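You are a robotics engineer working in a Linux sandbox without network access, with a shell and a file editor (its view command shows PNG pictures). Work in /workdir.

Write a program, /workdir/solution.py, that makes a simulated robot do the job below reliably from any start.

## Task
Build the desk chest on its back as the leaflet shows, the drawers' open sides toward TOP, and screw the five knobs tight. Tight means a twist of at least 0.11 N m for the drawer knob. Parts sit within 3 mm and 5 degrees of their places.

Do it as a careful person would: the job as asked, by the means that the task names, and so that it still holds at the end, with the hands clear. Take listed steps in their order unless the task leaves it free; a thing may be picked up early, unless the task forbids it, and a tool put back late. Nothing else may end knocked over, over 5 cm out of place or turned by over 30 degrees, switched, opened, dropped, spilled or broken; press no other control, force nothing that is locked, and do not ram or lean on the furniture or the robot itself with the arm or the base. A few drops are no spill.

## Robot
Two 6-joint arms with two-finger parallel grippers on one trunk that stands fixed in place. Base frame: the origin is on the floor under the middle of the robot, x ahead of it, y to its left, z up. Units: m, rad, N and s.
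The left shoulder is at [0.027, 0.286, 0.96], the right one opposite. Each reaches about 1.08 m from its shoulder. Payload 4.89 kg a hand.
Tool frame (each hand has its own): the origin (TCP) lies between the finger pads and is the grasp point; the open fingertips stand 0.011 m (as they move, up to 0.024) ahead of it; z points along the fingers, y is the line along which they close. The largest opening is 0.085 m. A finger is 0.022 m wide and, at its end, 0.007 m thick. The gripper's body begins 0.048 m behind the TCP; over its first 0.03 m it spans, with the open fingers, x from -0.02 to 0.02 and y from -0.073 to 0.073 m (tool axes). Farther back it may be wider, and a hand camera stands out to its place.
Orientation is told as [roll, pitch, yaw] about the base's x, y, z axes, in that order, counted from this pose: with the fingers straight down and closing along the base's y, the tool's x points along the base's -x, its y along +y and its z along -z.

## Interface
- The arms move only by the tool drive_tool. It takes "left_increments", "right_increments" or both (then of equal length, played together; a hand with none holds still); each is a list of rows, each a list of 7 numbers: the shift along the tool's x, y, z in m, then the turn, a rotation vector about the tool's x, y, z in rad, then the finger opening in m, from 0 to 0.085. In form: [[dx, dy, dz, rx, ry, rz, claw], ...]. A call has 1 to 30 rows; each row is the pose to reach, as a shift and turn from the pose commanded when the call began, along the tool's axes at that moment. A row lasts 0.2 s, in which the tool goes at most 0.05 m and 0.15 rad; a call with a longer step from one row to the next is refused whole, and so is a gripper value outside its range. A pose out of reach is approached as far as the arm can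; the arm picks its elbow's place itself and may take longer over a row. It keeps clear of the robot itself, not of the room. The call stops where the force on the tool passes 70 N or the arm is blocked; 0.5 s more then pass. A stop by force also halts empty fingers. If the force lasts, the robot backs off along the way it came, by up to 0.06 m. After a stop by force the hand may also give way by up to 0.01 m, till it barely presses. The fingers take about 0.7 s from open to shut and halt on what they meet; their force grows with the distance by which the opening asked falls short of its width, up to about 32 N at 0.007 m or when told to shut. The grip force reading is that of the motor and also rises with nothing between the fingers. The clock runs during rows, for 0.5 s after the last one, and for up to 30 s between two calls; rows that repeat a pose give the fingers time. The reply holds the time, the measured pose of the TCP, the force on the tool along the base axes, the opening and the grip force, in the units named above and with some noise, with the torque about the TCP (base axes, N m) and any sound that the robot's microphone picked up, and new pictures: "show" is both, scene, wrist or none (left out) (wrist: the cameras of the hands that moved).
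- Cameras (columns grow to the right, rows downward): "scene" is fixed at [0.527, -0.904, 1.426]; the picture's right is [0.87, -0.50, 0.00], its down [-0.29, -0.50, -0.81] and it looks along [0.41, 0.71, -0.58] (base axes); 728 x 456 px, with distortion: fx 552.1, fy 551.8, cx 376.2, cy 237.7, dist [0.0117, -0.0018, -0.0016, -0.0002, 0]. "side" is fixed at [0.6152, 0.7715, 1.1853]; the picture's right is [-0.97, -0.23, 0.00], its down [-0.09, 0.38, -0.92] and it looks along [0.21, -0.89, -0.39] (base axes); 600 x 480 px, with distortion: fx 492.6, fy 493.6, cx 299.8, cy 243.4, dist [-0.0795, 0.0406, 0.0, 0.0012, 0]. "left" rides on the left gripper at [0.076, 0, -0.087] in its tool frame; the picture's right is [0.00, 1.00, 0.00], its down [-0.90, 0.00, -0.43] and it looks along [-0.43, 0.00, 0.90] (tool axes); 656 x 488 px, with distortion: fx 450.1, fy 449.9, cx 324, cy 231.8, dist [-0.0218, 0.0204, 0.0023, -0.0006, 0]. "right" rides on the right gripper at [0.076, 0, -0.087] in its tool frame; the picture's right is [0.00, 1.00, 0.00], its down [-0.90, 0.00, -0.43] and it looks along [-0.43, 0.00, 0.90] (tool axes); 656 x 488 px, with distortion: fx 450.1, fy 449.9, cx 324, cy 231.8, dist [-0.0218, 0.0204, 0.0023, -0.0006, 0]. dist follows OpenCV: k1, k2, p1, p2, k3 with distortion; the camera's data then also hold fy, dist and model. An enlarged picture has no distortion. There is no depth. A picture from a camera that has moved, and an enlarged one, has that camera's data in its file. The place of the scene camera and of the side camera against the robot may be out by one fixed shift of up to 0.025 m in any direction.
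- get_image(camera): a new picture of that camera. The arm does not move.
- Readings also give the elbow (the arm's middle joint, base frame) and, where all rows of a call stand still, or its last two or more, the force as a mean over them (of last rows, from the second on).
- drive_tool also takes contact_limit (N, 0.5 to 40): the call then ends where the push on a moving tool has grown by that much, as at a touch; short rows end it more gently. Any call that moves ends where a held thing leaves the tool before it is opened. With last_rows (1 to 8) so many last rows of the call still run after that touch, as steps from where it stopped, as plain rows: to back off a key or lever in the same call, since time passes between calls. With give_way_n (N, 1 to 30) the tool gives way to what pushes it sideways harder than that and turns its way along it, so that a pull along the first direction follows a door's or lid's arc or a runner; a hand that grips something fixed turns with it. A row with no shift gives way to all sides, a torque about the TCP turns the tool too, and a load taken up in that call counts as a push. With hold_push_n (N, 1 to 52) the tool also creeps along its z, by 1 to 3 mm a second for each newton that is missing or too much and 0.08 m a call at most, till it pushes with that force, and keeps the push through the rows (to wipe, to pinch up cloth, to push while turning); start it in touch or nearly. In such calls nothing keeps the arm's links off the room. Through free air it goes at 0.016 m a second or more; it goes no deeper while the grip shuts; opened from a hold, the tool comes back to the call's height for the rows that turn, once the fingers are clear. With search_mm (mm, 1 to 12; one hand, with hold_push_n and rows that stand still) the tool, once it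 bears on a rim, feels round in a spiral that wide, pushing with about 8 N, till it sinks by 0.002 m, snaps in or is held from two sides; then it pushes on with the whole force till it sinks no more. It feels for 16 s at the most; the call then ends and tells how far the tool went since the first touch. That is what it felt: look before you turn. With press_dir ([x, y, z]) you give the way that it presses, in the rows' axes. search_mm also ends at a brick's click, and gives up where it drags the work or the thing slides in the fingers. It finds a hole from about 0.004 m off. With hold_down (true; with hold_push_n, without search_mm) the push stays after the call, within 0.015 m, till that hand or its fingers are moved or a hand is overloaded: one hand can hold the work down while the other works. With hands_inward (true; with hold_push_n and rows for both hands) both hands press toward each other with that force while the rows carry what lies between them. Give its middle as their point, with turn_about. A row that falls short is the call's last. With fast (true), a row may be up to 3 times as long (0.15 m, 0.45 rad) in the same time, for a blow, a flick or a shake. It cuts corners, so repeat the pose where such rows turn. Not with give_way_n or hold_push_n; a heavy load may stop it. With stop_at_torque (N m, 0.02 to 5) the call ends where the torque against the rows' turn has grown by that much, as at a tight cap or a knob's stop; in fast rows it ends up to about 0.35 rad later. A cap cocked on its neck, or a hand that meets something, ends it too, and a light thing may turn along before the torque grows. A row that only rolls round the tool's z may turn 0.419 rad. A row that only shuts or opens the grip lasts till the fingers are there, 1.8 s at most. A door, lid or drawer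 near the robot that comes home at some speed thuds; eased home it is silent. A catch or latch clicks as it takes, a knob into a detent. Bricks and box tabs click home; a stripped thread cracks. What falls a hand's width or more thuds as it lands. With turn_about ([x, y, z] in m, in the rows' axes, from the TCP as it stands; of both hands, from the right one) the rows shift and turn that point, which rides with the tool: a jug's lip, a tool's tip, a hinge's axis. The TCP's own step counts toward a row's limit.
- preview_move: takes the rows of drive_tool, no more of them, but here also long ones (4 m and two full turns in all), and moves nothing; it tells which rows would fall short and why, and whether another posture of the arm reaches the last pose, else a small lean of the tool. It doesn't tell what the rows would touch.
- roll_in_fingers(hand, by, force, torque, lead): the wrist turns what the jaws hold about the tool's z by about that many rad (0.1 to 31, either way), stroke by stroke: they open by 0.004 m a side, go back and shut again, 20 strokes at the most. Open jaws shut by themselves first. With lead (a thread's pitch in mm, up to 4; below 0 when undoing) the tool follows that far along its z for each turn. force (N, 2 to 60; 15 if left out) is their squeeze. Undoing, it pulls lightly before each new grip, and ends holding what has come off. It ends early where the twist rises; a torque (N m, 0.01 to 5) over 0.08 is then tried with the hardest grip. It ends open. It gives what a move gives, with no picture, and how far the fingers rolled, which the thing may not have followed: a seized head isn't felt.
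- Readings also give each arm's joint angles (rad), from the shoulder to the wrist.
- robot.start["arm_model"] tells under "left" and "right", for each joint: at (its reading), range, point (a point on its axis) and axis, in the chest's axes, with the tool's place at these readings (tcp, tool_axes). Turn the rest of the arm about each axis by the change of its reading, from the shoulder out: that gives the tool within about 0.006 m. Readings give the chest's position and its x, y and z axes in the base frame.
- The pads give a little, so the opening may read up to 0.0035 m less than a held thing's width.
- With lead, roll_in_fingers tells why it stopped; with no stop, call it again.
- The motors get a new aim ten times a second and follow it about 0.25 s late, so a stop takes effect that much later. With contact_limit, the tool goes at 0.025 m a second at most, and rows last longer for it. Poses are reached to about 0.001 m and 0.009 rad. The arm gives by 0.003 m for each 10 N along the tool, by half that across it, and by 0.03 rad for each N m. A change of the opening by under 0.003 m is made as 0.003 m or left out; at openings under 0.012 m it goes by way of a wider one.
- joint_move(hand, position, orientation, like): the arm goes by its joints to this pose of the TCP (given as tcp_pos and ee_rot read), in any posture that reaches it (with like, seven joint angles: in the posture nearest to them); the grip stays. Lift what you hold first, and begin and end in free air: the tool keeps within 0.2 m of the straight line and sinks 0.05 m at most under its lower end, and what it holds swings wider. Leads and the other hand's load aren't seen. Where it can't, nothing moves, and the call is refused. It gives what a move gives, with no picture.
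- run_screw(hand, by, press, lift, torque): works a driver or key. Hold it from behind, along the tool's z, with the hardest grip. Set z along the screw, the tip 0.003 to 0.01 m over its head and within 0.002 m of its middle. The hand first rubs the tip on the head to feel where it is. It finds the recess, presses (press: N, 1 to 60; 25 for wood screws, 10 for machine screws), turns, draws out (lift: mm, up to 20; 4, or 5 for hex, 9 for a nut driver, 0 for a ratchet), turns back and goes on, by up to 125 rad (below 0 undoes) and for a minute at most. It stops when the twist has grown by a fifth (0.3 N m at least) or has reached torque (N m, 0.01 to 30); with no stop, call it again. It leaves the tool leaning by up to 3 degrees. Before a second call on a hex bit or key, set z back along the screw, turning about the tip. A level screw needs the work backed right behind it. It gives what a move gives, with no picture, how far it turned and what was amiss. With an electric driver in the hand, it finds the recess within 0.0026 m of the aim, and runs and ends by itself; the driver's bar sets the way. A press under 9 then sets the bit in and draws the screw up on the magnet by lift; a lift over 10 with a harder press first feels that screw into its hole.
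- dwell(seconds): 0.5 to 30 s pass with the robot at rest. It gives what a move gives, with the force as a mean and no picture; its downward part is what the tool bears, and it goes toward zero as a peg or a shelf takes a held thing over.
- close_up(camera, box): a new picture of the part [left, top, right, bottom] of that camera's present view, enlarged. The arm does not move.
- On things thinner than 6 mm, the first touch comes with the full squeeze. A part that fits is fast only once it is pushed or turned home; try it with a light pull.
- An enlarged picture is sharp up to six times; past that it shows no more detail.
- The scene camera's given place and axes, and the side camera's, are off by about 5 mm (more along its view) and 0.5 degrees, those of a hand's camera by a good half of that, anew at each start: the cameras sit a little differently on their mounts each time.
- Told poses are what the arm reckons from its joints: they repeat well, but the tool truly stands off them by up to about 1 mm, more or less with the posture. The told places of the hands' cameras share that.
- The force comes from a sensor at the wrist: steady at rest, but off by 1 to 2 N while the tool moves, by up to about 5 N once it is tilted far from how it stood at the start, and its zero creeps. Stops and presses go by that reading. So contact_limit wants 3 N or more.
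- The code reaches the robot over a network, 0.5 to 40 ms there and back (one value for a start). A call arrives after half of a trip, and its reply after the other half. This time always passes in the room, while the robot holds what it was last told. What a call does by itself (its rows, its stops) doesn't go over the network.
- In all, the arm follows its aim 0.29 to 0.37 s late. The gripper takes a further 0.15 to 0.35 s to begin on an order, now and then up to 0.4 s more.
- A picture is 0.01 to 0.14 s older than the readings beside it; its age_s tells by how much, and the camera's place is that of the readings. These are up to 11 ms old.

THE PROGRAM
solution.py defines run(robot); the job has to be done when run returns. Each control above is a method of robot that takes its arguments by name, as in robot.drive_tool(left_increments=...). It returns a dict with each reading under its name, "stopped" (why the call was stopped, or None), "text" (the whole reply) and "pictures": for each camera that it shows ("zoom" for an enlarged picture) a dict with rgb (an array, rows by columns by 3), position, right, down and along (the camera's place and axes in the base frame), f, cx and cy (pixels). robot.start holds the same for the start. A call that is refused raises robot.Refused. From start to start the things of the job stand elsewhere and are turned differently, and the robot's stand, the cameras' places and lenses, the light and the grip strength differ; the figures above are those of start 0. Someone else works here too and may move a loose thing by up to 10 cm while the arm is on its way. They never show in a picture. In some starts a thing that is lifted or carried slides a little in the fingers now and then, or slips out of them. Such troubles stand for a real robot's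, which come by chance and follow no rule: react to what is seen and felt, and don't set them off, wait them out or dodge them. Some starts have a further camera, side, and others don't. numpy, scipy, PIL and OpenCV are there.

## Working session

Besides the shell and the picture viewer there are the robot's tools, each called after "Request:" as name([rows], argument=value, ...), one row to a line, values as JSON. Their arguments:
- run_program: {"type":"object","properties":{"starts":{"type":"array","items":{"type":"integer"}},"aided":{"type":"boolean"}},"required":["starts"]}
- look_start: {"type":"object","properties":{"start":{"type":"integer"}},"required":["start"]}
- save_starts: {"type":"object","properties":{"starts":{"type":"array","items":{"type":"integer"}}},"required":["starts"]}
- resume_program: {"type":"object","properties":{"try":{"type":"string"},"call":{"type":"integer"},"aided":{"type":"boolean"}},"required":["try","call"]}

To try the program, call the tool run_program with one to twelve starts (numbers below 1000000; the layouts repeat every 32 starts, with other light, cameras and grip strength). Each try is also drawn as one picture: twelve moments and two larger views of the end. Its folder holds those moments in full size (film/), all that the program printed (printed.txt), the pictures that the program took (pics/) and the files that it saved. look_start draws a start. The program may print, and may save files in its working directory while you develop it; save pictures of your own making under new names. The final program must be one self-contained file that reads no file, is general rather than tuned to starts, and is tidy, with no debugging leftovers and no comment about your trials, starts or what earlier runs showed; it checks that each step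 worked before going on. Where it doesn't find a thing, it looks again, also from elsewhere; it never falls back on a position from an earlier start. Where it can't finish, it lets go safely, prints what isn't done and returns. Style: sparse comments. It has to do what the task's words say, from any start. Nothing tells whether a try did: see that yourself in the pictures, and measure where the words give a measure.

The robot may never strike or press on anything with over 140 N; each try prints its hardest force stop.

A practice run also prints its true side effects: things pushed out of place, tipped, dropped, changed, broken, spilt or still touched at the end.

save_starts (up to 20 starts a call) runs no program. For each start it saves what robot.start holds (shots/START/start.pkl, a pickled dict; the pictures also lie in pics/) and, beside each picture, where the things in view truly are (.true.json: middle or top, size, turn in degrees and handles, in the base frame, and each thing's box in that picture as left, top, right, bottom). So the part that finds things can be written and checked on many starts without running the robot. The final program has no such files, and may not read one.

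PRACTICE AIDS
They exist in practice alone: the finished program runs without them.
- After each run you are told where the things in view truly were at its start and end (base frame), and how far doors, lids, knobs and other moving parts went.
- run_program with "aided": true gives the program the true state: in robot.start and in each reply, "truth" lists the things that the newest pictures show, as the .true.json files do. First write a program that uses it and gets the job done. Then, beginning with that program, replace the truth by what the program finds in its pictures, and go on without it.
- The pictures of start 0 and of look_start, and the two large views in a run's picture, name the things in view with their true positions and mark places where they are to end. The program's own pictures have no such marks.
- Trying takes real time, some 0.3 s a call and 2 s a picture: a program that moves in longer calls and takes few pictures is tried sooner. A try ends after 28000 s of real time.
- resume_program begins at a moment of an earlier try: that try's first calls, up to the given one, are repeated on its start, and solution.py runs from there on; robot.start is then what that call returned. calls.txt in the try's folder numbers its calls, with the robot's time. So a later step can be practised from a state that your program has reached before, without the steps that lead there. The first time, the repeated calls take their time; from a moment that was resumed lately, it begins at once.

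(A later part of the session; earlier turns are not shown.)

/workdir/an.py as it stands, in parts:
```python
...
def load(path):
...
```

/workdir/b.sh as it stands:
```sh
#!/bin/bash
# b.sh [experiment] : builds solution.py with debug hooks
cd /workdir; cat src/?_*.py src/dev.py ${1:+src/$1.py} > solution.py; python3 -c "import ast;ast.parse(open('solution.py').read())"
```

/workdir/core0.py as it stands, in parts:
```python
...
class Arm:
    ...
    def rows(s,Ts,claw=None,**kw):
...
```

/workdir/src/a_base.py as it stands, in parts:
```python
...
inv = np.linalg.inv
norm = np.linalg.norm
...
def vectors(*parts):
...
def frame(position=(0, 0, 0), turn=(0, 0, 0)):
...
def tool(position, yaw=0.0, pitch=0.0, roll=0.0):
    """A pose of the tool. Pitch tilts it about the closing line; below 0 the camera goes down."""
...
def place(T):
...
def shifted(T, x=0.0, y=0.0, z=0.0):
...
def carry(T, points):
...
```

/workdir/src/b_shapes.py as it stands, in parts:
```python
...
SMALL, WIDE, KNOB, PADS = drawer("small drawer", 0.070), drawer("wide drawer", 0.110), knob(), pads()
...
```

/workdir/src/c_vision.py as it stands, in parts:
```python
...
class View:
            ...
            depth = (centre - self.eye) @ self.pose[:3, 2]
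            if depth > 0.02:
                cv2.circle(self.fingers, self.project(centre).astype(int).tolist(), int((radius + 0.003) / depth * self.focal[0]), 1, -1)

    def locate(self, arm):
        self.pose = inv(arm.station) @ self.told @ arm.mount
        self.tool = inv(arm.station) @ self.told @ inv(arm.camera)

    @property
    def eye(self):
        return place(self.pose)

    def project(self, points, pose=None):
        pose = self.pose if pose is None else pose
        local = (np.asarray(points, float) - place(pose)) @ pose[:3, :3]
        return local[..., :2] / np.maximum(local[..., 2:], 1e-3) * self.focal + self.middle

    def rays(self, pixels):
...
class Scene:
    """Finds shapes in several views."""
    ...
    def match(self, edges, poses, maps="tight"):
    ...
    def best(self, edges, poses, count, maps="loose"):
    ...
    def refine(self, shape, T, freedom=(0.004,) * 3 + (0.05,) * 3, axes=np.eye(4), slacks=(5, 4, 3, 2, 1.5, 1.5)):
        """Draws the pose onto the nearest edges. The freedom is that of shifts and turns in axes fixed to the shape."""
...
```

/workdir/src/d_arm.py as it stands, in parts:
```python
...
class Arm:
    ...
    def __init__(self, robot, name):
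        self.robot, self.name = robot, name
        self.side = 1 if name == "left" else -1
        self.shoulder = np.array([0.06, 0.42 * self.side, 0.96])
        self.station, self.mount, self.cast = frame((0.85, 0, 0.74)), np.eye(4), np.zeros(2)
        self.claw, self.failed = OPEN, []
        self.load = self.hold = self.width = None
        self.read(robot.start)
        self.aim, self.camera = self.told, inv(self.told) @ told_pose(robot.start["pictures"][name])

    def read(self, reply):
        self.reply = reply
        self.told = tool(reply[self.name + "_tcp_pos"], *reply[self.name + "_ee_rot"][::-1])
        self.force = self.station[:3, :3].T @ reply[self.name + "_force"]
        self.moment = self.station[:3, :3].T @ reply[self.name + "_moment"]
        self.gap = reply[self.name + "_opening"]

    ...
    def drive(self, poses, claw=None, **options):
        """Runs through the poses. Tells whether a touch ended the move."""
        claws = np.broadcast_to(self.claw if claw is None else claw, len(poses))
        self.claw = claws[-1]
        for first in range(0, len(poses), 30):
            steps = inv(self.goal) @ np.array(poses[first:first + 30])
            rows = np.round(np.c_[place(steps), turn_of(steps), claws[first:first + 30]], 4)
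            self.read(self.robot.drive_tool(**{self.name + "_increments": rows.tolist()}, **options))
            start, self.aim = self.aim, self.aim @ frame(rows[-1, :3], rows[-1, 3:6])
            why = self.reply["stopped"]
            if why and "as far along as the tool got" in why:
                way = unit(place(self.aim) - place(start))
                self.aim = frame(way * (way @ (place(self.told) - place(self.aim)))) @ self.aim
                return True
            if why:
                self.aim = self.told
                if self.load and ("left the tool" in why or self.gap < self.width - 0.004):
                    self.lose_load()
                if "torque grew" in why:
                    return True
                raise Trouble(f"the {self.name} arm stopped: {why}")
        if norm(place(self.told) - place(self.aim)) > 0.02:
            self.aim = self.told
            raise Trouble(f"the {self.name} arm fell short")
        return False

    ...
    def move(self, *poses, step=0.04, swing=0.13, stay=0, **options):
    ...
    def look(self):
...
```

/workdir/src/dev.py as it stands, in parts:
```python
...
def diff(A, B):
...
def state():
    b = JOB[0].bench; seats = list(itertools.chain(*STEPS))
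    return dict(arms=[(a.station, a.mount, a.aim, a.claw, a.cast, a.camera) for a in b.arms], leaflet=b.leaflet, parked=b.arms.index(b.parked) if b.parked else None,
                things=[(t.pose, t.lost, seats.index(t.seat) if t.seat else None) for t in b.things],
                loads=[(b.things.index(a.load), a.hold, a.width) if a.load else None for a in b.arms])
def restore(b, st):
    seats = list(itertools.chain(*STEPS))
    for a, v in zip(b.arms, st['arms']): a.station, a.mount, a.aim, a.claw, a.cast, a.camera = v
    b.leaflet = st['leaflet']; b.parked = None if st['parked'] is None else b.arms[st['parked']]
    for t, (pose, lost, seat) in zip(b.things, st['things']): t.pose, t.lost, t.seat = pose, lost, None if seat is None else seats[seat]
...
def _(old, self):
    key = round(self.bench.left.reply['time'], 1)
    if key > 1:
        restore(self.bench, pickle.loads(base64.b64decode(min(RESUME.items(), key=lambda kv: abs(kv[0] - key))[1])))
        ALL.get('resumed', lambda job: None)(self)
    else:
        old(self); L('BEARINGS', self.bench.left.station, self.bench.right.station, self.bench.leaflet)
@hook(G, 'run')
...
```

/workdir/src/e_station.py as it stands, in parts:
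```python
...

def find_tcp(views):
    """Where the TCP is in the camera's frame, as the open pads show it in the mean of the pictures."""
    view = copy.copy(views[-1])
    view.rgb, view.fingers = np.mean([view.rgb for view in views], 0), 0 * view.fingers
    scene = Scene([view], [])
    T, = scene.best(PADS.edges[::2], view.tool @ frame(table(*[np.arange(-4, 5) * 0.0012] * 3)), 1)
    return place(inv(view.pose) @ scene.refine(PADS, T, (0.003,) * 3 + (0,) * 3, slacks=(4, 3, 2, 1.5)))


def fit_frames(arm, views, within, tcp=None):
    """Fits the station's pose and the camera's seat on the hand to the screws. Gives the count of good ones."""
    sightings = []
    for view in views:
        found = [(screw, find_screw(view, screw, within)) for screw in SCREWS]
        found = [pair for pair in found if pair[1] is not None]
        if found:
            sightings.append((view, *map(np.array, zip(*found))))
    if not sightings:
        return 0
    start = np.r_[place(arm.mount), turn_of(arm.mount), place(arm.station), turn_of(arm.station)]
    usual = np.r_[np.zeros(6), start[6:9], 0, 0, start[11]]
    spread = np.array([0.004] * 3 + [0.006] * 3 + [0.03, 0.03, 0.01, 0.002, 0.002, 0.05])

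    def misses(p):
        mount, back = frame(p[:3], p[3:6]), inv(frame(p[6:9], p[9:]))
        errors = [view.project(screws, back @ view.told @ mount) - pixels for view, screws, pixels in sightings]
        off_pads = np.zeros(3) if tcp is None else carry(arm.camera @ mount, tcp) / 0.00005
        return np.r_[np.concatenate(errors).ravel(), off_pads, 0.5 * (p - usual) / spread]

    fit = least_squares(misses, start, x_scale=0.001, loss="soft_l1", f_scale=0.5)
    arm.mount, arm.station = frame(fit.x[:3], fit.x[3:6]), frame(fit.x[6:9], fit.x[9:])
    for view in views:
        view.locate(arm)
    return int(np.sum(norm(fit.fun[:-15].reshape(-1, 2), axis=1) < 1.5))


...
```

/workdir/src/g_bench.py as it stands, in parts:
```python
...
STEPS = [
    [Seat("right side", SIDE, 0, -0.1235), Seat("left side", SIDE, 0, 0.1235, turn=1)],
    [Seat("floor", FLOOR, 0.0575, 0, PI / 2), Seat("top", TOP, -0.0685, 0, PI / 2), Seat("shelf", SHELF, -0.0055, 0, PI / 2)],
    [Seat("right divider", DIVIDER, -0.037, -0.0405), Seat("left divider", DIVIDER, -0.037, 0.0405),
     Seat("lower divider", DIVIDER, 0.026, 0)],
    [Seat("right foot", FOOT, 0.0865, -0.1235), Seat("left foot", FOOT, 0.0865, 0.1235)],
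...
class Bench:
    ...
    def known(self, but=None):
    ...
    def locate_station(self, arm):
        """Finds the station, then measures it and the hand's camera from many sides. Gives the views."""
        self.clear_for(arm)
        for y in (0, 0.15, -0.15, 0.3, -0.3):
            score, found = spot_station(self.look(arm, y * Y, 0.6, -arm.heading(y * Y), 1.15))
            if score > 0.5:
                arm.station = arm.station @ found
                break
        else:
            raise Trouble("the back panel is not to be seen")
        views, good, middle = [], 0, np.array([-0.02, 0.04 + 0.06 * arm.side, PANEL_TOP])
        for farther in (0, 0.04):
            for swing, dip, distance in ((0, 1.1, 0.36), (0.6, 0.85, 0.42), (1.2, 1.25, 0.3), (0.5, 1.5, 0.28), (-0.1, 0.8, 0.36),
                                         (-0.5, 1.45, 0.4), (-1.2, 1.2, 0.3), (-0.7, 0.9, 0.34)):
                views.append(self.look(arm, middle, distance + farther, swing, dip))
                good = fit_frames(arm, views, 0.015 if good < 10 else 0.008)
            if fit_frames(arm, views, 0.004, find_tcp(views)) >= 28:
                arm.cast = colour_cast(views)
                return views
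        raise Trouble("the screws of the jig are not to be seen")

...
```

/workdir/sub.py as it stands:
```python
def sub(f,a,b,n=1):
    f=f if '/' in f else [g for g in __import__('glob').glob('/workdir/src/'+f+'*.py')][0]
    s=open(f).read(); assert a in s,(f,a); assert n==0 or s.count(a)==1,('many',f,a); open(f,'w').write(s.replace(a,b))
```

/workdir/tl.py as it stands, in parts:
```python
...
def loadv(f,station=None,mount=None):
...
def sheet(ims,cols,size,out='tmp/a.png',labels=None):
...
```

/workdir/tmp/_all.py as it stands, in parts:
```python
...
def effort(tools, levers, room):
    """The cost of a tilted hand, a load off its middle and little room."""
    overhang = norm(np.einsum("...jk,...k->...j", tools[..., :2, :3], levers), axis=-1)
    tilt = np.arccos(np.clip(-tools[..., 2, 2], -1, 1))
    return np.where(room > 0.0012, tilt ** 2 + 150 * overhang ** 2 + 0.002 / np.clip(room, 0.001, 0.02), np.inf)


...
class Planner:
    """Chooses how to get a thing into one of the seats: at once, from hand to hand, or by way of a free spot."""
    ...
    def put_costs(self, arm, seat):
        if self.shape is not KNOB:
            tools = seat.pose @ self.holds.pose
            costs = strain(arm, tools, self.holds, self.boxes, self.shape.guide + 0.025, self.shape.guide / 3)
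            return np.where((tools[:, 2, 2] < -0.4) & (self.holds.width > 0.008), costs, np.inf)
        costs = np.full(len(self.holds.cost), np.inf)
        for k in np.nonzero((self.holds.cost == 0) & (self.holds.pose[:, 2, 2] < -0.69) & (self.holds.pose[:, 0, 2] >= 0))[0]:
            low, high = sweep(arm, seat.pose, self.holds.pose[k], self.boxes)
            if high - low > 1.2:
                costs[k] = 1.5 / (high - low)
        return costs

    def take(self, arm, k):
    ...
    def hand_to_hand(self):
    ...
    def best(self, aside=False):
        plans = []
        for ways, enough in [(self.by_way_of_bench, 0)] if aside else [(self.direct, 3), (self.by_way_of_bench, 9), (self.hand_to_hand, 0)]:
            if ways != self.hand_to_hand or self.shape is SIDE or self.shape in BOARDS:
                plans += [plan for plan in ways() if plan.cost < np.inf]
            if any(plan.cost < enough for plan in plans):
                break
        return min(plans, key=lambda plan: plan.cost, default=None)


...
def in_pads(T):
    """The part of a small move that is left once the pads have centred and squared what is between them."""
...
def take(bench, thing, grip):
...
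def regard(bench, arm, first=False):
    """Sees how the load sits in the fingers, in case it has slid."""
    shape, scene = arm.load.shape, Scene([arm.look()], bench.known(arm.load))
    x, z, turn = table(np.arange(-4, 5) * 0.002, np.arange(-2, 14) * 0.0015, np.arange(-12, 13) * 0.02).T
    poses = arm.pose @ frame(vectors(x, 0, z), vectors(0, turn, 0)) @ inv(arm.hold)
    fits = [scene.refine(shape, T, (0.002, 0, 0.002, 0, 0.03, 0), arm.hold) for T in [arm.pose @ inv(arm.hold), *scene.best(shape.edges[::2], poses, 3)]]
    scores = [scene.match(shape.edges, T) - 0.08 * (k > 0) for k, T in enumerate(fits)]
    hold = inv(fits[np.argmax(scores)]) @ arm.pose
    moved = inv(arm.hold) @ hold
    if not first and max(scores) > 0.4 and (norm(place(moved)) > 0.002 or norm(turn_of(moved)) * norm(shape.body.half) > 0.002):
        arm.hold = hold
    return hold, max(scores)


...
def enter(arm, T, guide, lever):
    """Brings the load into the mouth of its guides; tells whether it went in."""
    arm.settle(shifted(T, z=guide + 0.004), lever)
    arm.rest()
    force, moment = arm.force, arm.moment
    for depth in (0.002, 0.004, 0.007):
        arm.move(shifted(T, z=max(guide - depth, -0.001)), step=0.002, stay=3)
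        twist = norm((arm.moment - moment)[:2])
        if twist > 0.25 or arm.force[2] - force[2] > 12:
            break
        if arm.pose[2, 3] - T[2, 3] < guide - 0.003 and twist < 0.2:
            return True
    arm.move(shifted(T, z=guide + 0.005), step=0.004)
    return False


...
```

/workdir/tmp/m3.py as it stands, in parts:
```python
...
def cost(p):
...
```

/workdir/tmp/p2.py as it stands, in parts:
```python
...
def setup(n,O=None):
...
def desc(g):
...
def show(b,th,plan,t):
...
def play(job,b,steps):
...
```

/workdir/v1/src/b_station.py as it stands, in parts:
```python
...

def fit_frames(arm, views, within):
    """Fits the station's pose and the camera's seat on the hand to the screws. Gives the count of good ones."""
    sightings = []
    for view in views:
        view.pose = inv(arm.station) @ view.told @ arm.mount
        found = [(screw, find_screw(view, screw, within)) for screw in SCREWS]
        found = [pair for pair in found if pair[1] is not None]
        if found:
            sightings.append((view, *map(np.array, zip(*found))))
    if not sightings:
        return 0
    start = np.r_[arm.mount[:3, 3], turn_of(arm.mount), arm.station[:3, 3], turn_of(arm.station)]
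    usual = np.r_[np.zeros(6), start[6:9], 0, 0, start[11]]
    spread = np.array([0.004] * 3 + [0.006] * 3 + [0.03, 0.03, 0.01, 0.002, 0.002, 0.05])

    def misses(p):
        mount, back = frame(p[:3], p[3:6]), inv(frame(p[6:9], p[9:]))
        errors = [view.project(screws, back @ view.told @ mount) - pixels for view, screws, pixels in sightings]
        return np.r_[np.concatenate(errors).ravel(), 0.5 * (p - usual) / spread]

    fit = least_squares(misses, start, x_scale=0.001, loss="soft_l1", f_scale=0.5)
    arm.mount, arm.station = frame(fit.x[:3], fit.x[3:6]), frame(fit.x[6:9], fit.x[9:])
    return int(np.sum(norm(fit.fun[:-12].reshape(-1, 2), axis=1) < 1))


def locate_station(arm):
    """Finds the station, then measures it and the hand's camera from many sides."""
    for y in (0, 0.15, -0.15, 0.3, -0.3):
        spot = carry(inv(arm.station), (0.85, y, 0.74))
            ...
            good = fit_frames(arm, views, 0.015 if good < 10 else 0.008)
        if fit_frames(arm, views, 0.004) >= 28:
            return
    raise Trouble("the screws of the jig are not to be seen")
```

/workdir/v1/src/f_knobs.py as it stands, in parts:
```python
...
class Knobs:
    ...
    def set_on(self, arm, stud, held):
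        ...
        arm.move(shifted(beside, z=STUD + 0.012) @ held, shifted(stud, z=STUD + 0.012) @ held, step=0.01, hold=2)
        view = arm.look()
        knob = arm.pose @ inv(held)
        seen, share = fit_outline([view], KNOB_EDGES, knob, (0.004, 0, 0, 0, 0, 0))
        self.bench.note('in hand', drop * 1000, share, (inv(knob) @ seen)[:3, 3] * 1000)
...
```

```bash
cd /workdir && python3 - <<'E'
from sub import sub
sub('e_','def fit_frames(arm, views, within, tcp=None):','def fit_frames(arm, views, within):')
sub('e_','''        off_pads = np.zeros(3) if tcp is None else carry(arm.camera @ mount, tcp) / 0.00005
        return np.r_[np.concatenate(errors).ravel(), off_pads, 0.5 * (p - usual) / spread]
''','''        return np.r_[np.concatenate(errors).ravel(), 0.5 * (p - usual) / spread]
''')
sub('e_','fit.fun[:-15].reshape(-1, 2), axis=1) < 1.5','fit.fun[:-12].reshape(-1, 2), axis=1) < 1')
sub('e_','''def find_tcp(views):
    """Where the TCP is in the camera's frame, as the open pads show it in the mean of the pictures."""''','''def tool_offset(views):
    """How the tool truly stands off its told pose, as the open pads show it in the mean of the pictures."""''')
sub('e_','''    return place(inv(view.pose) @ scene.refine(PADS, T, (0.003,) * 3 + (0,) * 3, slacks=(4, 3, 2, 1.5)))''',
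'''    T = scene.refine(PADS, T, (0.003,) * 3 + (0,) * 3, slacks=(4, 3, 2, 1.5))
    return inv(view.tool) @ T if scene.match(PADS.edges, T) > 0.5 else np.eye(4)''')
sub('g_','''fit_frames(arm, views, 0.004, find_tcp(views)) >= 28:
''','''fit_frames(arm, views, 0.004) >= 28:
                arm.correct(tool_offset(views))
''')
sub('d_','''        self.station, self.mount, self.cast = frame((0.85, 0, 0.74)), np.eye(4), np.zeros(2)
''','''        self.station, self.mount, self.offset, self.cast = frame((0.85, 0, 0.74)), np.eye(4), np.eye(4), np.zeros(2)
''')
sub('d_','''*reply[self.name + "_ee_rot"][::-1])
''','''*reply[self.name + "_ee_rot"][::-1]) @ self.offset
''')
sub('d_','''    @property
    def pose(self):''','''    def correct(self, by):
        self.offset, self.told, self.aim, self.camera = self.offset @ by, self.told @ by, self.aim @ by, inv(by) @ self.camera

    @property
    def pose(self):''')
sub('d_','steps = inv(self.goal) @ np.array(poses[first:first + 30])','steps = self.offset @ inv(self.goal) @ np.array(poses[first:first + 30]) @ inv(self.offset)')
sub('d_','self.aim, self.aim @ frame(rows[-1, :3], rows[-1, 3:6])','self.aim, self.aim @ inv(self.offset) @ frame(rows[-1, :3], rows[-1, 3:6]) @ self.offset')
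sub('dev','a.cast, a.camera) for','a.cast, a.camera, a.offset) for')
sub('dev','a.cast, a.camera = v','a.cast, a.camera, a.offset = v; a.read(a.reply)')
sub('dev',"self.bench.right.station, self.bench.leaflet)","self.bench.right.station, self.bench.leaflet, [diff(np.eye(4), a.offset) for a in self.bench.arms])")
# costs
sub('f_','''    return np.where(room > 0.0012, tilt ** 2 + 150 * overhang ** 2 + 0.002 / np.clip(room, 0.001, 0.02), np.inf)''',
'''    costs = tilt ** 2 + np.minimum(tools[..., 2, 0], 0) ** 2 + 150 * overhang ** 2 + 0.0012 / np.clip(room, 0.001, 0.02)
    return np.where(room > 0.0012, costs, np.inf)''')
sub('f_','The cost of a tilted hand, a load off','The cost of a tilted hand, a low camera, a load off')
sub('f_','(self.holds.width > 0.008), costs, np.inf)','(self.holds.width > 0.008), costs + 10 * self.holds.cost ** 2, np.inf)')
sub('h_','''    for depth in (0.002, 0.004, 0.007):
        arm.move(shifted(T, z=max(guide - depth, -0.001)), step=0.002, stay=3)
        twist = norm((arm.moment - moment)[:2])
        if twist > 0.25 or arm.force[2] - force[2] > 12:
            break
        if arm.pose[2, 3] - T[2, 3] < guide - 0.003 and twist < 0.2:
            return True
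    arm.move(shifted(T, z=guide + 0.005), step=0.004)
    return False
''','''    for depth in (0.002, 0.004, 0.007) + (0.011, 0.018) * (guide > 0.02 and lever > 0.1):
        arm.move(shifted(T, z=max(guide - depth, -0.001)), step=0.002, stay=3)
        if abs((arm.moment - moment) @ T[:3, 1]) > 0.27 or arm.force[2] - force[2] > 12:
            break
    else:
        if arm.pose[2, 3] - T[2, 3] < max(guide - depth + 0.002, 0.002):
            return True
    arm.move(shifted(T, z=guide + 0.005), step=0.004)
    return False
''')
sub('h_','''    shape, scene = arm.load.shape, Scene([arm.look()], bench.known(arm.load))
''','''    view = arm.look()
    shape, scene = arm.load.shape, Scene([view], bench.known(arm.load))
''')
sub('h_','''    poses = arm.pose @ frame(vectors(x, 0, z), vectors(0, turn, 0)) @ inv(arm.hold)
    fits = [scene.refine(shape, T, (0.002, 0, 0.002, 0, 0.03, 0), arm.hold) for T in [arm.pose @ inv(arm.hold), *scene.best(shape.edges[::2], poses, 3)]]
''','''    poses = view.tool @ frame(vectors(x, 0, z), vectors(0, turn, 0)) @ inv(arm.hold)
    fits = [scene.refine(shape, T, (0.002, 0.0005, 0.002, 0.003, 0.03, 0.003), arm.hold)
            for T in [view.tool @ inv(arm.hold), *scene.best(shape.edges[::2], poses, 3)]]
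''')
sub('h_','hold = inv(fits[np.argmax(scores)]) @ arm.pose','hold = arm.hold @ in_pads(inv(fits[np.argmax(scores)] @ arm.hold) @ view.tool)')
E
python3 tmp/p2.py 1 9 2>&1 | cut -c1-170
```

```text
layout 1 (0.849, -0.1)
  side          1.39 r w14 tip[-19   0   9] tilt0.26  -> right side R 22 (28, np.float64(0.087)) 0.2+0.1s
  side          0.65 l w14 tip[-3  0 -9] tilt0.13  -> left side R 10 (18, np.float64(0.097)) 0.1+0.1s
  floor         2.95 l w12 tip[20  0 26] tilt0.79  -> floor R 17 (19, np.float64(0.115)) 1.0+0.2s
  top           0.95 l w12 tip[0 0 8] tilt0.13  -> top R 15 (20, np.float64(0.116)) 1.1+0.2s
  shelf         1.69 l w12 tip[0 0 8] tilt0.52  -> shelf R 16 (20, np.float64(0.115)) 1.4+0.2s
  divider       0.82 r w10 tip[6 0 9] tilt0.13  -> right divider R 19 (16, np.float64(0.113)) 3.4+0.2s
  divider       0.84 l w10 tip[6 0 9] tilt0.13  -> left divider R 14 (14, np.float64(0.096)) 2.9+0.1s
  divider       1.51 r w10 tip[11  0  0] tilt0.39  -> lower divider R 21 (19, np.float64(0.091)) 2.0+0.1s
  foot          1.00 r w28 tip[4 0 8] tilt0.13  -> right foot R 19 (24, np.float64(0.111)) 2.4+0.2s
  foot          1.70 l w28 tip[6 0 0] tilt0.39  -> left foot R 12 (18, np.float64(0.075)) 1.5+0.1s
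  small drawer  2.09 l w70 tip[ 0  0 26] tilt0.13  -> drawer 3 R 17 (21, np.float64(0.087)) 3.9+0.1s
  wide drawer   3.26 r w50 tip[11  0 26] tilt0.26  -> drawer 2 R 26 (43, np.float64(0.086)) 3.4+0.2s
  small drawer  1.85 r w70 tip[ 0  0 26] tilt0.13  -> drawer 4 R 8 (22, np.float64(0.085)) 1.5+0.1s
  small drawer  2.14 r w70 tip[ 0 -5 26] tilt0.13  -> drawer 5 R 26 (26, np.float64(0.066)) 0.9+0.1s
  wide drawer   3.07 r w50 tip[11  0 26] tilt0.39  -> drawer 1 R 15 (29, np.float64(0.083)) 1.7+0.2s
  knob          0.74 r w23 tip[ 1  0 -2] tilt0.10  -> knob 1 R 12 (15, np.float64(0.116)) 0.5+0.1s
layout 9 (0.849, 0.05)
  side          0.92 l w14 tip[-3  0  9] tilt0.13  -> right side R 9 (28, np.float64(0.07)) 0.1+0.1s
  side          0.57 l w14 tip[-3  0 -9] tilt0.00  -> left side R 10 (18, np.float64(0.096)) 0.1+0.1s
  floor         1.36 l w12 tip[0 0 8] tilt0.39  -> floor R 15 (19, np.float64(0.115)) 1.1+0.2s
  top           0.76 l w12 tip[0 0 8] tilt0.00  -> top R 15 (20, np.float64(0.116)) 1.2+0.2s
  shelf         1.37 l w12 tip[0 0 0] tilt0.13  -> shelf R 15 (20, np.float64(0.115)) 1.1+0.2s
  divider       0.71 l w10 tip[0 0 8] tilt0.00  -> right divider R 12 (16, np.float64(0.113)) 2.7+0.1s
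  divider       0.66 l w10 tip[0 0 8] tilt0.00  -> left divider R 12 (14, np.float64(0.096)) 2.2+0.2s
  divider       0.77 l w10 tip[ 6  0 -8] tilt0.13  -> lower divider R 11 (19, np.float64(0.092)) 1.7+0.1s
  foot          1.55 r w28 tip[2 0 8] tilt0.26  -> right foot R 22 (24, np.float64(0.112)) 1.8+0.1s
  foot          0.99 l w28 tip[ 4  0 -8] tilt0.13  -> left foot R 10 (18, np.float64(0.075)) 1.2+0.1s
  small drawer  2.32 r w70 tip[ 0 -5 26] tilt0.26  -> drawer 3 R 14 (19, np.float64(0.109)) 2.7+0.2s
  wide drawer   8.66 r w6 tip[ 4 -7 51] tilt0.70  -> spot [-0.03 -0.24  0.04] up[0. 0. 1.] R 23 (69, np.float64(0.07)) 2.1+0.1s
  wide drawer   3.04 l w50 tip[-11   0  26] tilt0.39  -> drawer 1 R 28 (60, np.float64(0.062)) 2.3+0.2s
  small drawer  2.02 r w70 tip[ 0  0 26] tilt0.13  -> drawer 4 R 11 (31, np.float64(0.087)) 2.1+0.2s
  wide drawer   2.96 r w50 tip[ 0  0 26] tilt0.39  -> drawer 2 R 25 (57, np.float64(0.059)) 0.9+0.1s
  small drawer  2.02 r w70 tip[ 0  0 26] tilt0.13  -> drawer 5 R 11 (25, np.float64(0.06)) 1.1+0.1s
  knob          1.34 l w23 tip[ 3  0 -2] tilt0.50  -> knob 1 R 24 (27, np.float64(0.085)) 0.2+0.1s
```

```bash
cd /workdir && grep -n -A14 "def hand_spheres" v1/src/a_base.py; ls runs/027_start1 | head -40 | tr '\n' ' '; ls runs/027_start1/pics | tr '\n' ' '
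```

```text
82:def hand_spheres(gap):
83-    """Rows of x, y, z, radius in the tool frame."""
84-    tip, half = fingertip(gap), gap / 2
85-    finger = [(x, half + 0.004, tip - back, 0.0045) for x in (-0.007, 0.007) for back in (0.004, 0.013, 0.022)]
86-    finger += [(0, half + 0.010, tip - 0.040, 0.014), (0, half + 0.016, tip - 0.060, 0.017), (0, 0.05, -0.075, 0.023)]
87-    body = [(0, 0, -0.075, 0.03), (0, 0, -0.115, 0.044), (0, 0, -0.175, 0.048), (-0.042, 0, -0.12, 0.025),
88-            (0.082, 0, -0.098, 0.026)]
89-    return np.array(finger + [(x, -y, z, r) for x, y, z, r in finger] + body)
90-
91-
92-Box = namedtuple("Box", "pose half")
93-BENCH_TOP = Box(frame((0, 0, -1)), np.ones(3))
94-
95-
96-def blocks(boxes, eye, points):
001_cal_l.pkl 001_cal_l.png 002_cal_l.pkl 002_cal_l.png 003_cal_l.pkl 003_cal_l.png 004_cal_l.pkl 004_cal_l.png 005_cal_l.pkl 005_cal_l.png 006_cal_l.pkl 006_cal_l.png 007_cal_l.pkl 007_cal_l.png 008_cal_l.pkl 008_cal_l.png 009_cal_l.pkl 009_cal_l.png 010_cal_r.pkl 010_cal_r.png 011_cal_r.pkl 011_cal_r.png 012_cal_r.pkl 012_cal_r.png 013_cal_r.pkl 013_cal_r.png 014_cal_r.pkl 014_cal_r.png 015_cal_r.pkl 015_cal_r.png 016_cal_r.pkl 016_cal_r.png 017_cal_r.pkl 017_cal_r.png 018_cal_r.pkl 018_cal_r.png 019_hand_r.P 019_hand_r.pkl 019_hand_r.png 020_hand_r.P 000_left.json 000_left.png 000_right.json 000_right.png 000_scene.json 000_scene.png 000_side.json 000_side.png 004_left.json 004_left.png 006_left.json 006_left.png 009_left.json 009_left.png 011_left.json 011_left.png 014_left.json 014_left.png 016_left.json 016_left.png 018_left.json 018_left.png 021_left.json 021_left.png 023_left.json 023_left.png 027_right.json 027_right.png 030_right.json 030_right.png 032_right.json 032_right.png 034_right.json 034_right.png 037_right.json 037_right.png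 039_right.json 039_right.png 042_right.json 042_right.png 044_right.json 044_right.png 047_right.json 047_right.png 052_right.json 052_right.png 054_right.json 054_right.png 056_right.json 056_right.png 059_right.json 059_right.png 064_right.json 064_right.png 
```

```bash
cd /workdir && ls runs/027_start1 | grep hand | tr '\n' ' '; cat > tmp/g1.py <<'E'
exec(open('/workdir/tl.py').read())
ims=[]
for f in sorted(glob.glob('runs/027_start1/*_hand_r.png')):
    v=loadv(f); P=pickle.load(open(f[:-4]+'.P','rb'))
    print(f,type(P), P if not isinstance(P,np.ndarray) else P[:3,3])
    ims.append(v.rgb[:,:,::-1].clip(0,255).astype(np.uint8))
sheet(ims,3,(440,327))
E
python3 tmp/g1.py 2>&1 | cut -c1-150 | head -30
```

```text
019_hand_r.P 019_hand_r.pkl 019_hand_r.png 020_hand_r.P 020_hand_r.pkl 020_hand_r.png 021_hand_r.P 021_hand_r.pkl 021_hand_r.png 022_hand_r.P 022_hand_r.pkl 022_hand_r.png 023_hand_r.P 023_hand_r.pkl 023_hand_r.png runs/027_start1/019_hand_r.png <class 'tuple'> (array([[-0.0052,  1.    ,  0.0012, -0.1998],
       [ 1.    ,  0.0052,  0.0003,  0.1204],
       [ 0.0002,  0.0012, -1.    ,  0.2191],
       [ 0.    ,  0.    ,  0.    ,  1.    ]]), 0.0851)
runs/027_start1/020_hand_r.png <class 'tuple'> (array([[ 0.0038,  1.    ,  0.0012, -0.1998],
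       [ 1.    , -0.0038,  0.0003,  0.1204],
       [ 0.0003,  0.0012, -1.    ,  0.2191],
       [ 0.    ,  0.    ,  0.    ,  1.    ]]), 0.0605)
runs/027_start1/021_hand_r.png <class 'tuple'> (array([[ 0.0038,  1.    ,  0.0012, -0.1998],
       [ 1.    , -0.0038,  0.0003,  0.1204],
       [ 0.0003,  0.0012, -1.    ,  0.2191],
       [ 0.    ,  0.    ,  0.    ,  1.    ]]), 0.0323)
runs/027_start1/022_hand_r.png <class 'tuple'> (array([[ 0.0038,  1.    ,  0.0012, -0.1998],
       [ 1.    , -0.0038,  0.0003,  0.1204],
       [ 0.0003,  0.0012, -1.    ,  0.2191],
       [ 0.    ,  0.    ,  0.    ,  1.    ]]), 0.0123)
runs/027_start1/023_hand_r.png <class 'tuple'> (array([[-1.    , -0.0004,  0.0012, -0.1998],
       [-0.0004,  1.    ,  0.0023,  0.1203],
       [-0.0012,  0.0023, -1.    ,  0.2192],
       [ 0.    ,  0.    ,  0.    ,  1.    ]]), 0.0304)
```

View /workdir/tmp/a.png

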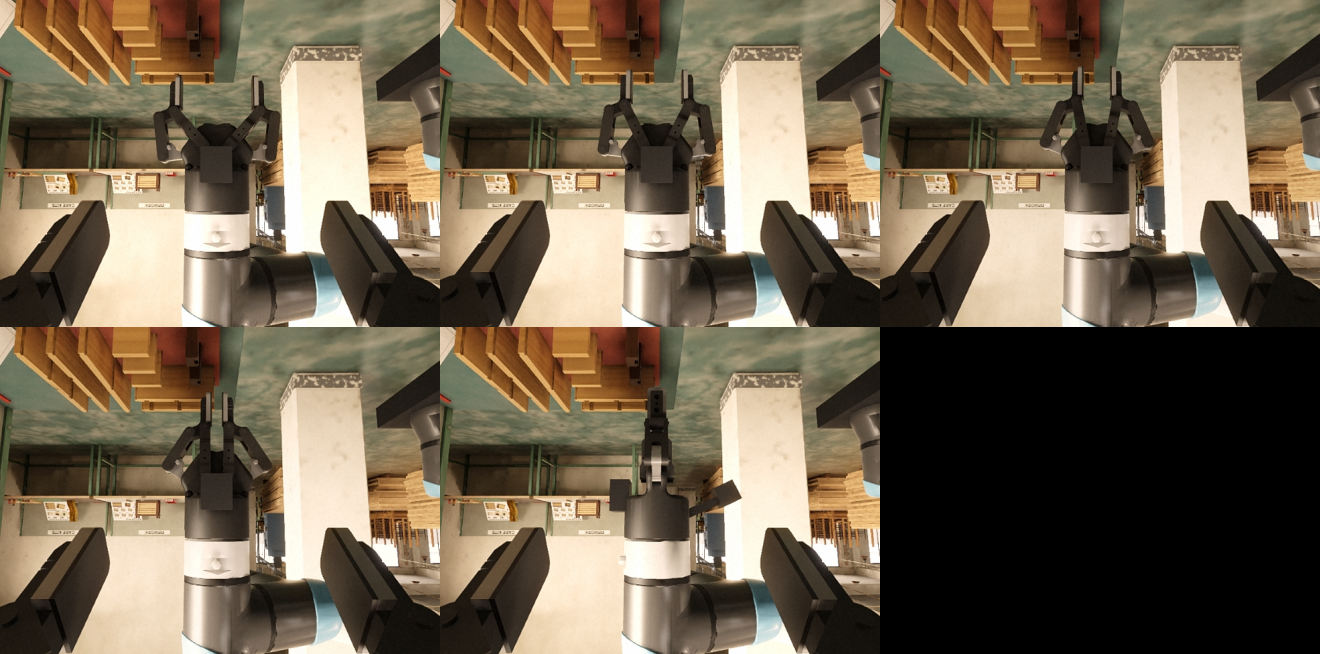

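```bash
cd /workdir && cat > tmp/p3.py <<'E'
exec(open('/workdir/tmp/p2.py').read().split("if __name__")[0])
for n in map(int,sys.argv[1:]):
    job,b=setup(n); play(job,b,STEPS[:1]); th=b.things[2]; p=Planner(b,th,th.seats)
    for arm in b.arms:
        c=p.takes[arm][0]+p.puts[arm][0]
        for k in np.argsort(c)[:8]:
            if c[k]<99: print(arm.name,'%.2f take %.2f put %.2f hold %.2f'%(c[k],p.takes[arm][0][k],p.puts[arm][0][k],p.holds.cost[k]),desc(p.take(arm,k)),'camup %.2f'%p.take(arm,k).tool[2,0])
    t=time.time(); 
    for pl in p.hand_to_hand(): show(b,th,pl,t)
E
python3 tmp/p3.py 1 0
```

```text
  side          1.39 r w14 tip[-19   0   9] tilt0.26  -> right side R 22 (28, np.float64(0.087)) 0.1+0.1s
  side          0.65 l w14 tip[-3  0 -9] tilt0.13  -> left side R 10 (18, np.float64(0.097)) 0.0+0.1s
left 2.95 take 1.17 put 1.78 hold 0.23 l w12 tip[20  0 26] tilt0.79 camup 0.71
left 3.05 take 1.32 put 1.74 hold 0.16 l w12 tip[20  0 17] tilt0.79 camup 0.71
left 3.07 take 1.23 put 1.85 hold 0.17 l w12 tip[40  0 17] tilt0.65 camup 0.61
left 3.10 take 1.18 put 1.91 hold 0.16 l w12 tip[ 0  0 17] tilt0.79 camup 0.71
left 3.21 take 1.57 put 1.64 hold 0.16 l w12 tip[40  0 17] tilt0.79 camup 0.71
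left 3.22 take 1.59 put 1.63 hold 0.15 l w12 tip[20  0  8] tilt0.79 camup 0.71
left 3.24 take 1.56 put 1.68 hold 0.15 l w12 tip[40  0  8] tilt0.65 camup 0.61
left 3.25 take 1.40 put 1.84 hold 0.23 l w12 tip[40  0 26] tilt0.79 camup 0.71
right 3.00 take 1.71 put 1.29 hold 0.17 r w12 tip[-40   0  17] tilt0.65 camup 0.61
right 3.02 take 1.54 put 1.47 hold 0.23 r w12 tip[-20   0  26] tilt0.79 camup 0.71
right 3.15 take 1.68 put 1.47 hold 0.16 r w12 tip[-20   0  17] tilt0.79 camup 0.71
right 3.25 take 1.77 put 1.48 hold 0.16 r w12 tip[-40   0  17] tilt0.79 camup 0.71
right 3.25 take 2.00 put 1.24 hold 0.15 r w12 tip[-40   0   8] tilt0.65 camup 0.61
right 3.27 take 1.61 put 1.67 hold 0.23 r w12 tip[-40   0  26] tilt0.79 camup 0.71
right 3.28 take 1.70 put 1.58 hold 0.25 r w12 tip[-40   0  26] tilt0.65 camup 0.61
right 3.33 take 1.95 put 1.39 hold 0.15 r w12 tip[-20   0   8] tilt0.79 camup 0.71
  floor         7.49 r w12 tip[-20   0  26] tilt0.79  -> HAND l w12 tip[20  0  8] tilt0.79 R 21 (19, np.float64(0.113)) 9.9+0.1s
  side          2.12 r w14 tip[-35   0   9] tilt0.39  -> right side R 22 (28, np.float64(0.07)) 0.0+0.1s
  side          0.79 l w14 tip[-3  0 -9] tilt0.13  -> left side R 11 (18, np.float64(0.097)) 0.0+0.1s
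right 7.97 take 4.06 put 3.92 hold 0.28 r w12 tip[-100    0   26] tilt0.79 camup 0.71
right 8.47 take 4.61 put 3.86 hold 0.15 r w12 tip[-80   0  17] tilt0.92 camup -0.79
right 8.51 take 4.60 put 3.91 hold 0.19 r w12 tip[-80   0  26] tilt0.92 camup -0.79
right 8.60 take 4.70 put 3.90 hold 0.15 r w12 tip[-80   0   8] tilt0.92 camup -0.79
right 8.70 take 4.42 put 4.28 hold 0.17 r w12 tip[-80   0  26] tilt1.05 camup -0.87
right 8.72 take 3.94 put 4.78 hold 0.29 r w12 tip[-100    0   26] tilt0.92 camup -0.79
right 8.88 take 4.44 put 4.44 hold 0.28 r w12 tip[-100    0   26] tilt0.79 camup -0.71
right 8.90 take 3.66 put 5.24 hold 0.45 r w12 tip[-100    0   34] tilt0.92 camup 0.79
  floor         7.07 l w12 tip[ 0  0 17] tilt0.13  -> HAND r w12 tip[-40   0  26] tilt1.05 R 15 (20, np.float64(0.102)) 2.2+0.1s
```

```bash
cd /workdir && python3 - <<'E'
from sub import sub
sub('f_','''            return np.where((tools[:, 2, 2] < -0.4) & (self.holds.width > 0.008), costs + 10 * self.holds.cost ** 2, np.inf)''',
'''            slack_grip = 160 * self.shape.body.half.max() * self.holds.cost ** 2
            return np.where((tools[:, 2, 2] < -0.4) & (self.holds.width > 0.008), costs + slack_grip, np.inf)''')
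sub('f_','(self.direct, 3)','(self.direct, 4)')
E
./b.sh
```

```text
(no output)
```

Request:
run_program(starts=[0,1], aided=true)

```text
start 0: the program ran to its end; ended at 230 s after 144 calls; force stops 0; side effects: wc shelf2 is still touched; picture: runs/029_start0/film.png
truly, at the start (base frame, m): chest side middle [0.79, 0.32, 0.789], turned 90.0 degrees; chest side middle [0.789, 0.265, 0.789], turned -90.0 degrees; chest top middle [0.96, 0.22, 0.787], turned -90.0 degrees; chest shelf middle [1.01, 0.22, 0.787], turned -90.0 degrees; chest floor middle [0.91, 0.22, 0.787], turned -90.0 degrees; drawer divider middle [0.835, 0.21, 0.786], turned -90.0 degrees; drawer divider middle [0.835, 0.158, 0.786], turned -90.0 degrees; drawer divider middle [0.835, 0.106, 0.786], turned -90.0 degrees; chest foot middle [0.74, 0.195, 0.787], turned -90.0 degrees; chest foot middle [0.74, 0.125, 0.787], turned -90.0 degrees; small drawer middle [1.075, -0.25, 0.787], turned -55.0 degrees; small drawer middle [0.794, -0.46, 0.787], turned 157.0 degrees; small drawer middle [0.903, -0.335, 0.787], turned -67.0 degrees; wide drawer middle [1.073, -0.386, 0.787], turned -89.0 degrees; wide drawer middle [0.961, -0.44, 0.787], turned -156.0 degrees; drawer knob middle [0.785, -0.311, 0.751], turned 155.0 degrees
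truly, at the end (base frame, m): chest side middle [0.9, 0.023, 0.79], turned 90.0 degrees; chest side middle [0.899, -0.224, 0.79], turned -90.0 degrees; chest top middle [0.96, 0.22, 0.787], turned -90.0 degrees; chest shelf middle [1.01, 0.22, 0.787], turned -90.0 degrees; chest floor middle [0.958, -0.101, 0.881], turned -90.0 degrees; drawer divider middle [0.835, 0.21, 0.786], turned -90.0 degrees; drawer divider middle [0.835, 0.158, 0.786], turned -90.0 degrees; drawer divider middle [0.835, 0.106, 0.786], turned -90.0 degrees; chest foot middle [0.74, 0.195, 0.787], turned -90.0 degrees; chest foot middle [0.74, 0.125, 0.787], turned -90.0 degrees; small drawer middle [1.075, -0.25, 0.787], turned -55.0 degrees; small drawer middle [0.794, -0.46, 0.787], turned 157.0 degrees; small drawer middle [0.903, -0.335, 0.787], turned -67.0 degrees; wide drawer middle [1.073, -0.386, 0.787], turned -89.0 degrees; wide drawer middle [0.961, -0.44, 0.787], turned -156.0 degrees; drawer knob middle [0.785, -0.311, 0.751], turned 155.0 degrees
CRASH TypeError("can't multiply sequence by non-int of type 'numpy.bool'")

start 1: the program ran to its end; ended at 203 s after 123 calls; force stops 0; side effects: wc shelf2 is still touched; picture: runs/029_start1/film.png
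truly, at the start (base frame, m): chest side middle [0.739, 0.32, 0.789], turned 90.0 degrees; chest side middle [0.739, 0.265, 0.789], turned -90.0 degrees; chest top middle [0.91, 0.22, 0.787], turned -90.0 degrees; chest shelf middle [0.96, 0.22, 0.787], turned -90.0 degrees; chest floor middle [0.86, 0.22, 0.787], turned -90.0 degrees; drawer divider middle [0.785, 0.21, 0.786], turned -90.0 degrees; drawer divider middle [0.785, 0.158, 0.786], turned -90.0 degrees; drawer divider middle [0.785, 0.106, 0.786], turned -90.0 degrees; chest foot middle [0.69, 0.195, 0.787], turned -90.0 degrees; chest foot middle [0.69, 0.125, 0.787], turned -90.0 degrees; small drawer middle [0.693, -0.07, 0.787], turned 165.0 degrees; small drawer middle [0.651, -0.451, 0.787], turned -63.0 degrees; small drawer middle [0.858, -0.515, 0.787], turned 99.0 degrees; wide drawer middle [0.92, -0.416, 0.787], turned 11.0 degrees; wide drawer middle [1.019, -0.565, 0.787], turned 165.0 degrees; drawer knob middle [0.71, -0.202, 0.751], turned -125.0 degrees
truly, at the end (base frame, m): chest side middle [0.849, 0.024, 0.79], turned 90.0 degrees; chest side middle [0.848, -0.223, 0.79], turned -90.0 degrees; chest top middle [0.91, 0.22, 0.787], turned -90.0 degrees; chest shelf middle [0.96, 0.22, 0.787], turned -90.0 degrees; chest floor middle [0.908, -0.1, 0.881], turned -90.0 degrees; drawer divider middle [0.785, 0.21, 0.786], turned -90.0 degrees; drawer divider middle [0.785, 0.158, 0.786], turned -90.0 degrees; drawer divider middle [0.785, 0.106, 0.786], turned -90.0 degrees; chest foot middle [0.69, 0.195, 0.787], turned -90.0 degrees; chest foot middle [0.69, 0.125, 0.787], turned -90.0 degrees; small drawer middle [0.693, -0.07, 0.787], turned 165.0 degrees; small drawer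 middle [0.651, -0.451, 0.787], turned -63.0 degrees; small drawer middle [0.858, -0.515, 0.787], turned 99.0 degrees; wide drawer middle [0.92, -0.416, 0.787], turned 11.0 degrees; wide drawer middle [1.019, -0.565, 0.787], turned 165.0 degrees; drawer knob middle [0.71, -0.202, 0.751], turned -125.0 degrees
CRASH TypeError("can't multiply sequence by non-int of type 'numpy.bool'")
```

```bash
cd /workdir && python3 - <<'E'
from sub import sub
sub('h_','(0.002, 0.004, 0.007) + (0.011, 0.018) * (guide > 0.02 and lever > 0.1):','(0.002, 0.004, 0.007, 0.011, 0.018)[:5 if lever > 0.1 else 3]:')
E
cat > lg.sh <<'E'
#!/bin/bash
# lg.sh run [pattern] : event lines of a run's log
grep -v '^    ' /workdir/runs/$1/log.txt | grep -E "${2:-.}" | cut -c1-${W:-175}
E
chmod +x lg.sh; ./lg.sh 029_start0 | head -32;  ./lg.sh 029_start1 'regard|BEAR'
```

```text
SURVEY lost: []
BEARINGS T[ 0.8995 -0.1012  0.74  ][-0.  0. -0.] T[ 0.9002 -0.1021  0.74  ][-0.  0. -0.] T[0.3205 0.2739 0.1306][0.43 0.43 1.52] ['d[-0.6 -0.4  0.3][0 0 0]', 'd[-1.  -1.1  0.5
ADVANCE call 49 open 20
 check 025_study_l side ok s0.58 vis0.45 d[ 0.1  0.1 -0.4][ 6  1 -1] truth[-1  1  1] y-90.0 t0
PLAN side T[-0.1094  0.3651  0.0486][ 0.01  0.   -0.  ]  2.17 r w14 tip[-35   0   9] tilt0.39 -> right side
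 last look d[-0.   0.2  0. ][0 0 0]
 regard 27 first s0.40 d[-0.2  0.  -0.2][ 0 -1  0]  truth[-2  1  1] y-90.0 t0
 regard 28  s0.36 d[ 0.   0.  -0.3][ 0 -5  0]  truth[-2  2  0] y-90.0 t0
 check 030_home_r side seated s0.69 vis0.47 d[-0.6  0.  -0.3][ 3  6 -4] truth[0 2 0] y-90.0 t0
ADVANCE call 79 open 19
 check 032_study_l side ok s0.60 vis0.41 d[-1.  -0.1 -0.7][ 1 -6  2] truth[1 1 0] y90.0 t180
PLAN side T[-0.1105  0.4201  0.0497][ 0.01 -0.    3.14]  0.86 l w14 tip[-3  0 -9] tilt0.13 -> left side
 last look d[-0.1  0.1  0. ][0 0 0]
 regard 34 first s0.43 d[ 0.6 -0.  -0.7][0 0 0]  truth[0 1 0] y90.0 t180
 regard 35  s0.38 d[ 0.8 -0.   0. ][ 0 12  0]  truth[ 0  0 -1] y90.0 t180
 check 037_home_l side seated s0.54 vis0.43 d[-0.4  0.  -0.1][ 6 -3  4] truth[1 1 0] y90.0 t180
ADVANCE call 107 open 18
 check 039_study_l floor ok s0.60 vis0.44 d[-0.1  0.3  0. ][-10   2  -1] truth[0 1 1] y-90.0 t0
PLAN floor T[0.0107 0.3199 0.0465][-0.01 -0.01  1.57]  5.70 l w12 tip[0 0 8] tilt0.01 -> T[-0.15    0.04    0.0425][0.   0.   1.57]
 last look d[0.  0.1 0. ][ 0  0 -1]
 regard 41 first s0.49 d[-0.  -0.   0.2][ 0 -5  0]  truth[0 1 1] y-90.0 t0
 regard 42  s0.41 d[-0.   0.   0.2][ 0 -3  0]  truth[1 1 1] y-90.0 t1
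ADVANCE call 125 open 18
 check 044_study_l floor ok s0.77 vis0.59 d[0.6 0.1 0.7][-3 -1  0] truth[0 2 0] y-90.0 t0
PLAN floor T[-0.15    0.0405  0.0424][-0.   -0.01  1.57]  2.91 r w12 tip[ 0  0 17] tilt0.79 -> floor
 last look d[0.  0.1 0. ][-1  0  1]
 regard 46 first s0.47 d[-0.9 -0.  -0.1][ 0 -7  0]  truth[2 0 1] y-90.0 t0
 regard 47  s0.44 d[-0.8 -0.  -0.3][ 0 -4  0]  truth[1 0 0] y-90.0 t0
CRASH 1941, in _
  File "solution.py", line 1802, in carry_out
  File "solution.py", line 1643, in put_in
  File "solution.py", line 1918, in new
BEARINGS T[ 0.8488 -0.1002  0.7392][0. 0. 0.] T[ 0.8487 -0.1022  0.7404][-0.  0. -0.] T[0.2435 0.1975 0.1314][0.4  0.43 1.57] ['d[ 0.3 -0.7  0.6][0 0 0]', 'd[ 0.2 -1.4 -0. ][0
 regard 27 first s0.46 d[-0.7  0.   0.1][ 0 -7  0]  truth[1 0 1] y-90.0 t0
 regard 28  s0.45 d[-0.1  0.  -0.1][ 0 -7  0]  truth[-1  2  0] y-90.0 t0
 regard 34 first s0.35 d[ 0.6 -0.  -0.6][0 4 0]  truth[1 0 1] y90.0 t180
 regard 35  s0.29 d[ 0.7  0.  -0. ][ 0 10  0]  truth[0 1 1] y90.0 t179
 regard 41 first s0.53 d[-0.3  0.   0. ][ 0 -3  0]  truth[3 0 1] y-90.0 t0
 regard 42  s0.47 d[-0.3  0.   0. ][ 0 -2  0]  truth[1 2 0] y-90.0 t0
```

```bash
cd /workdir && python3 - <<'E'
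from sub import sub
sub('h_','max(scores) > 0.4 and','max(scores) > 0.25 and')
E
./b.sh
```

```text
(no output)
```

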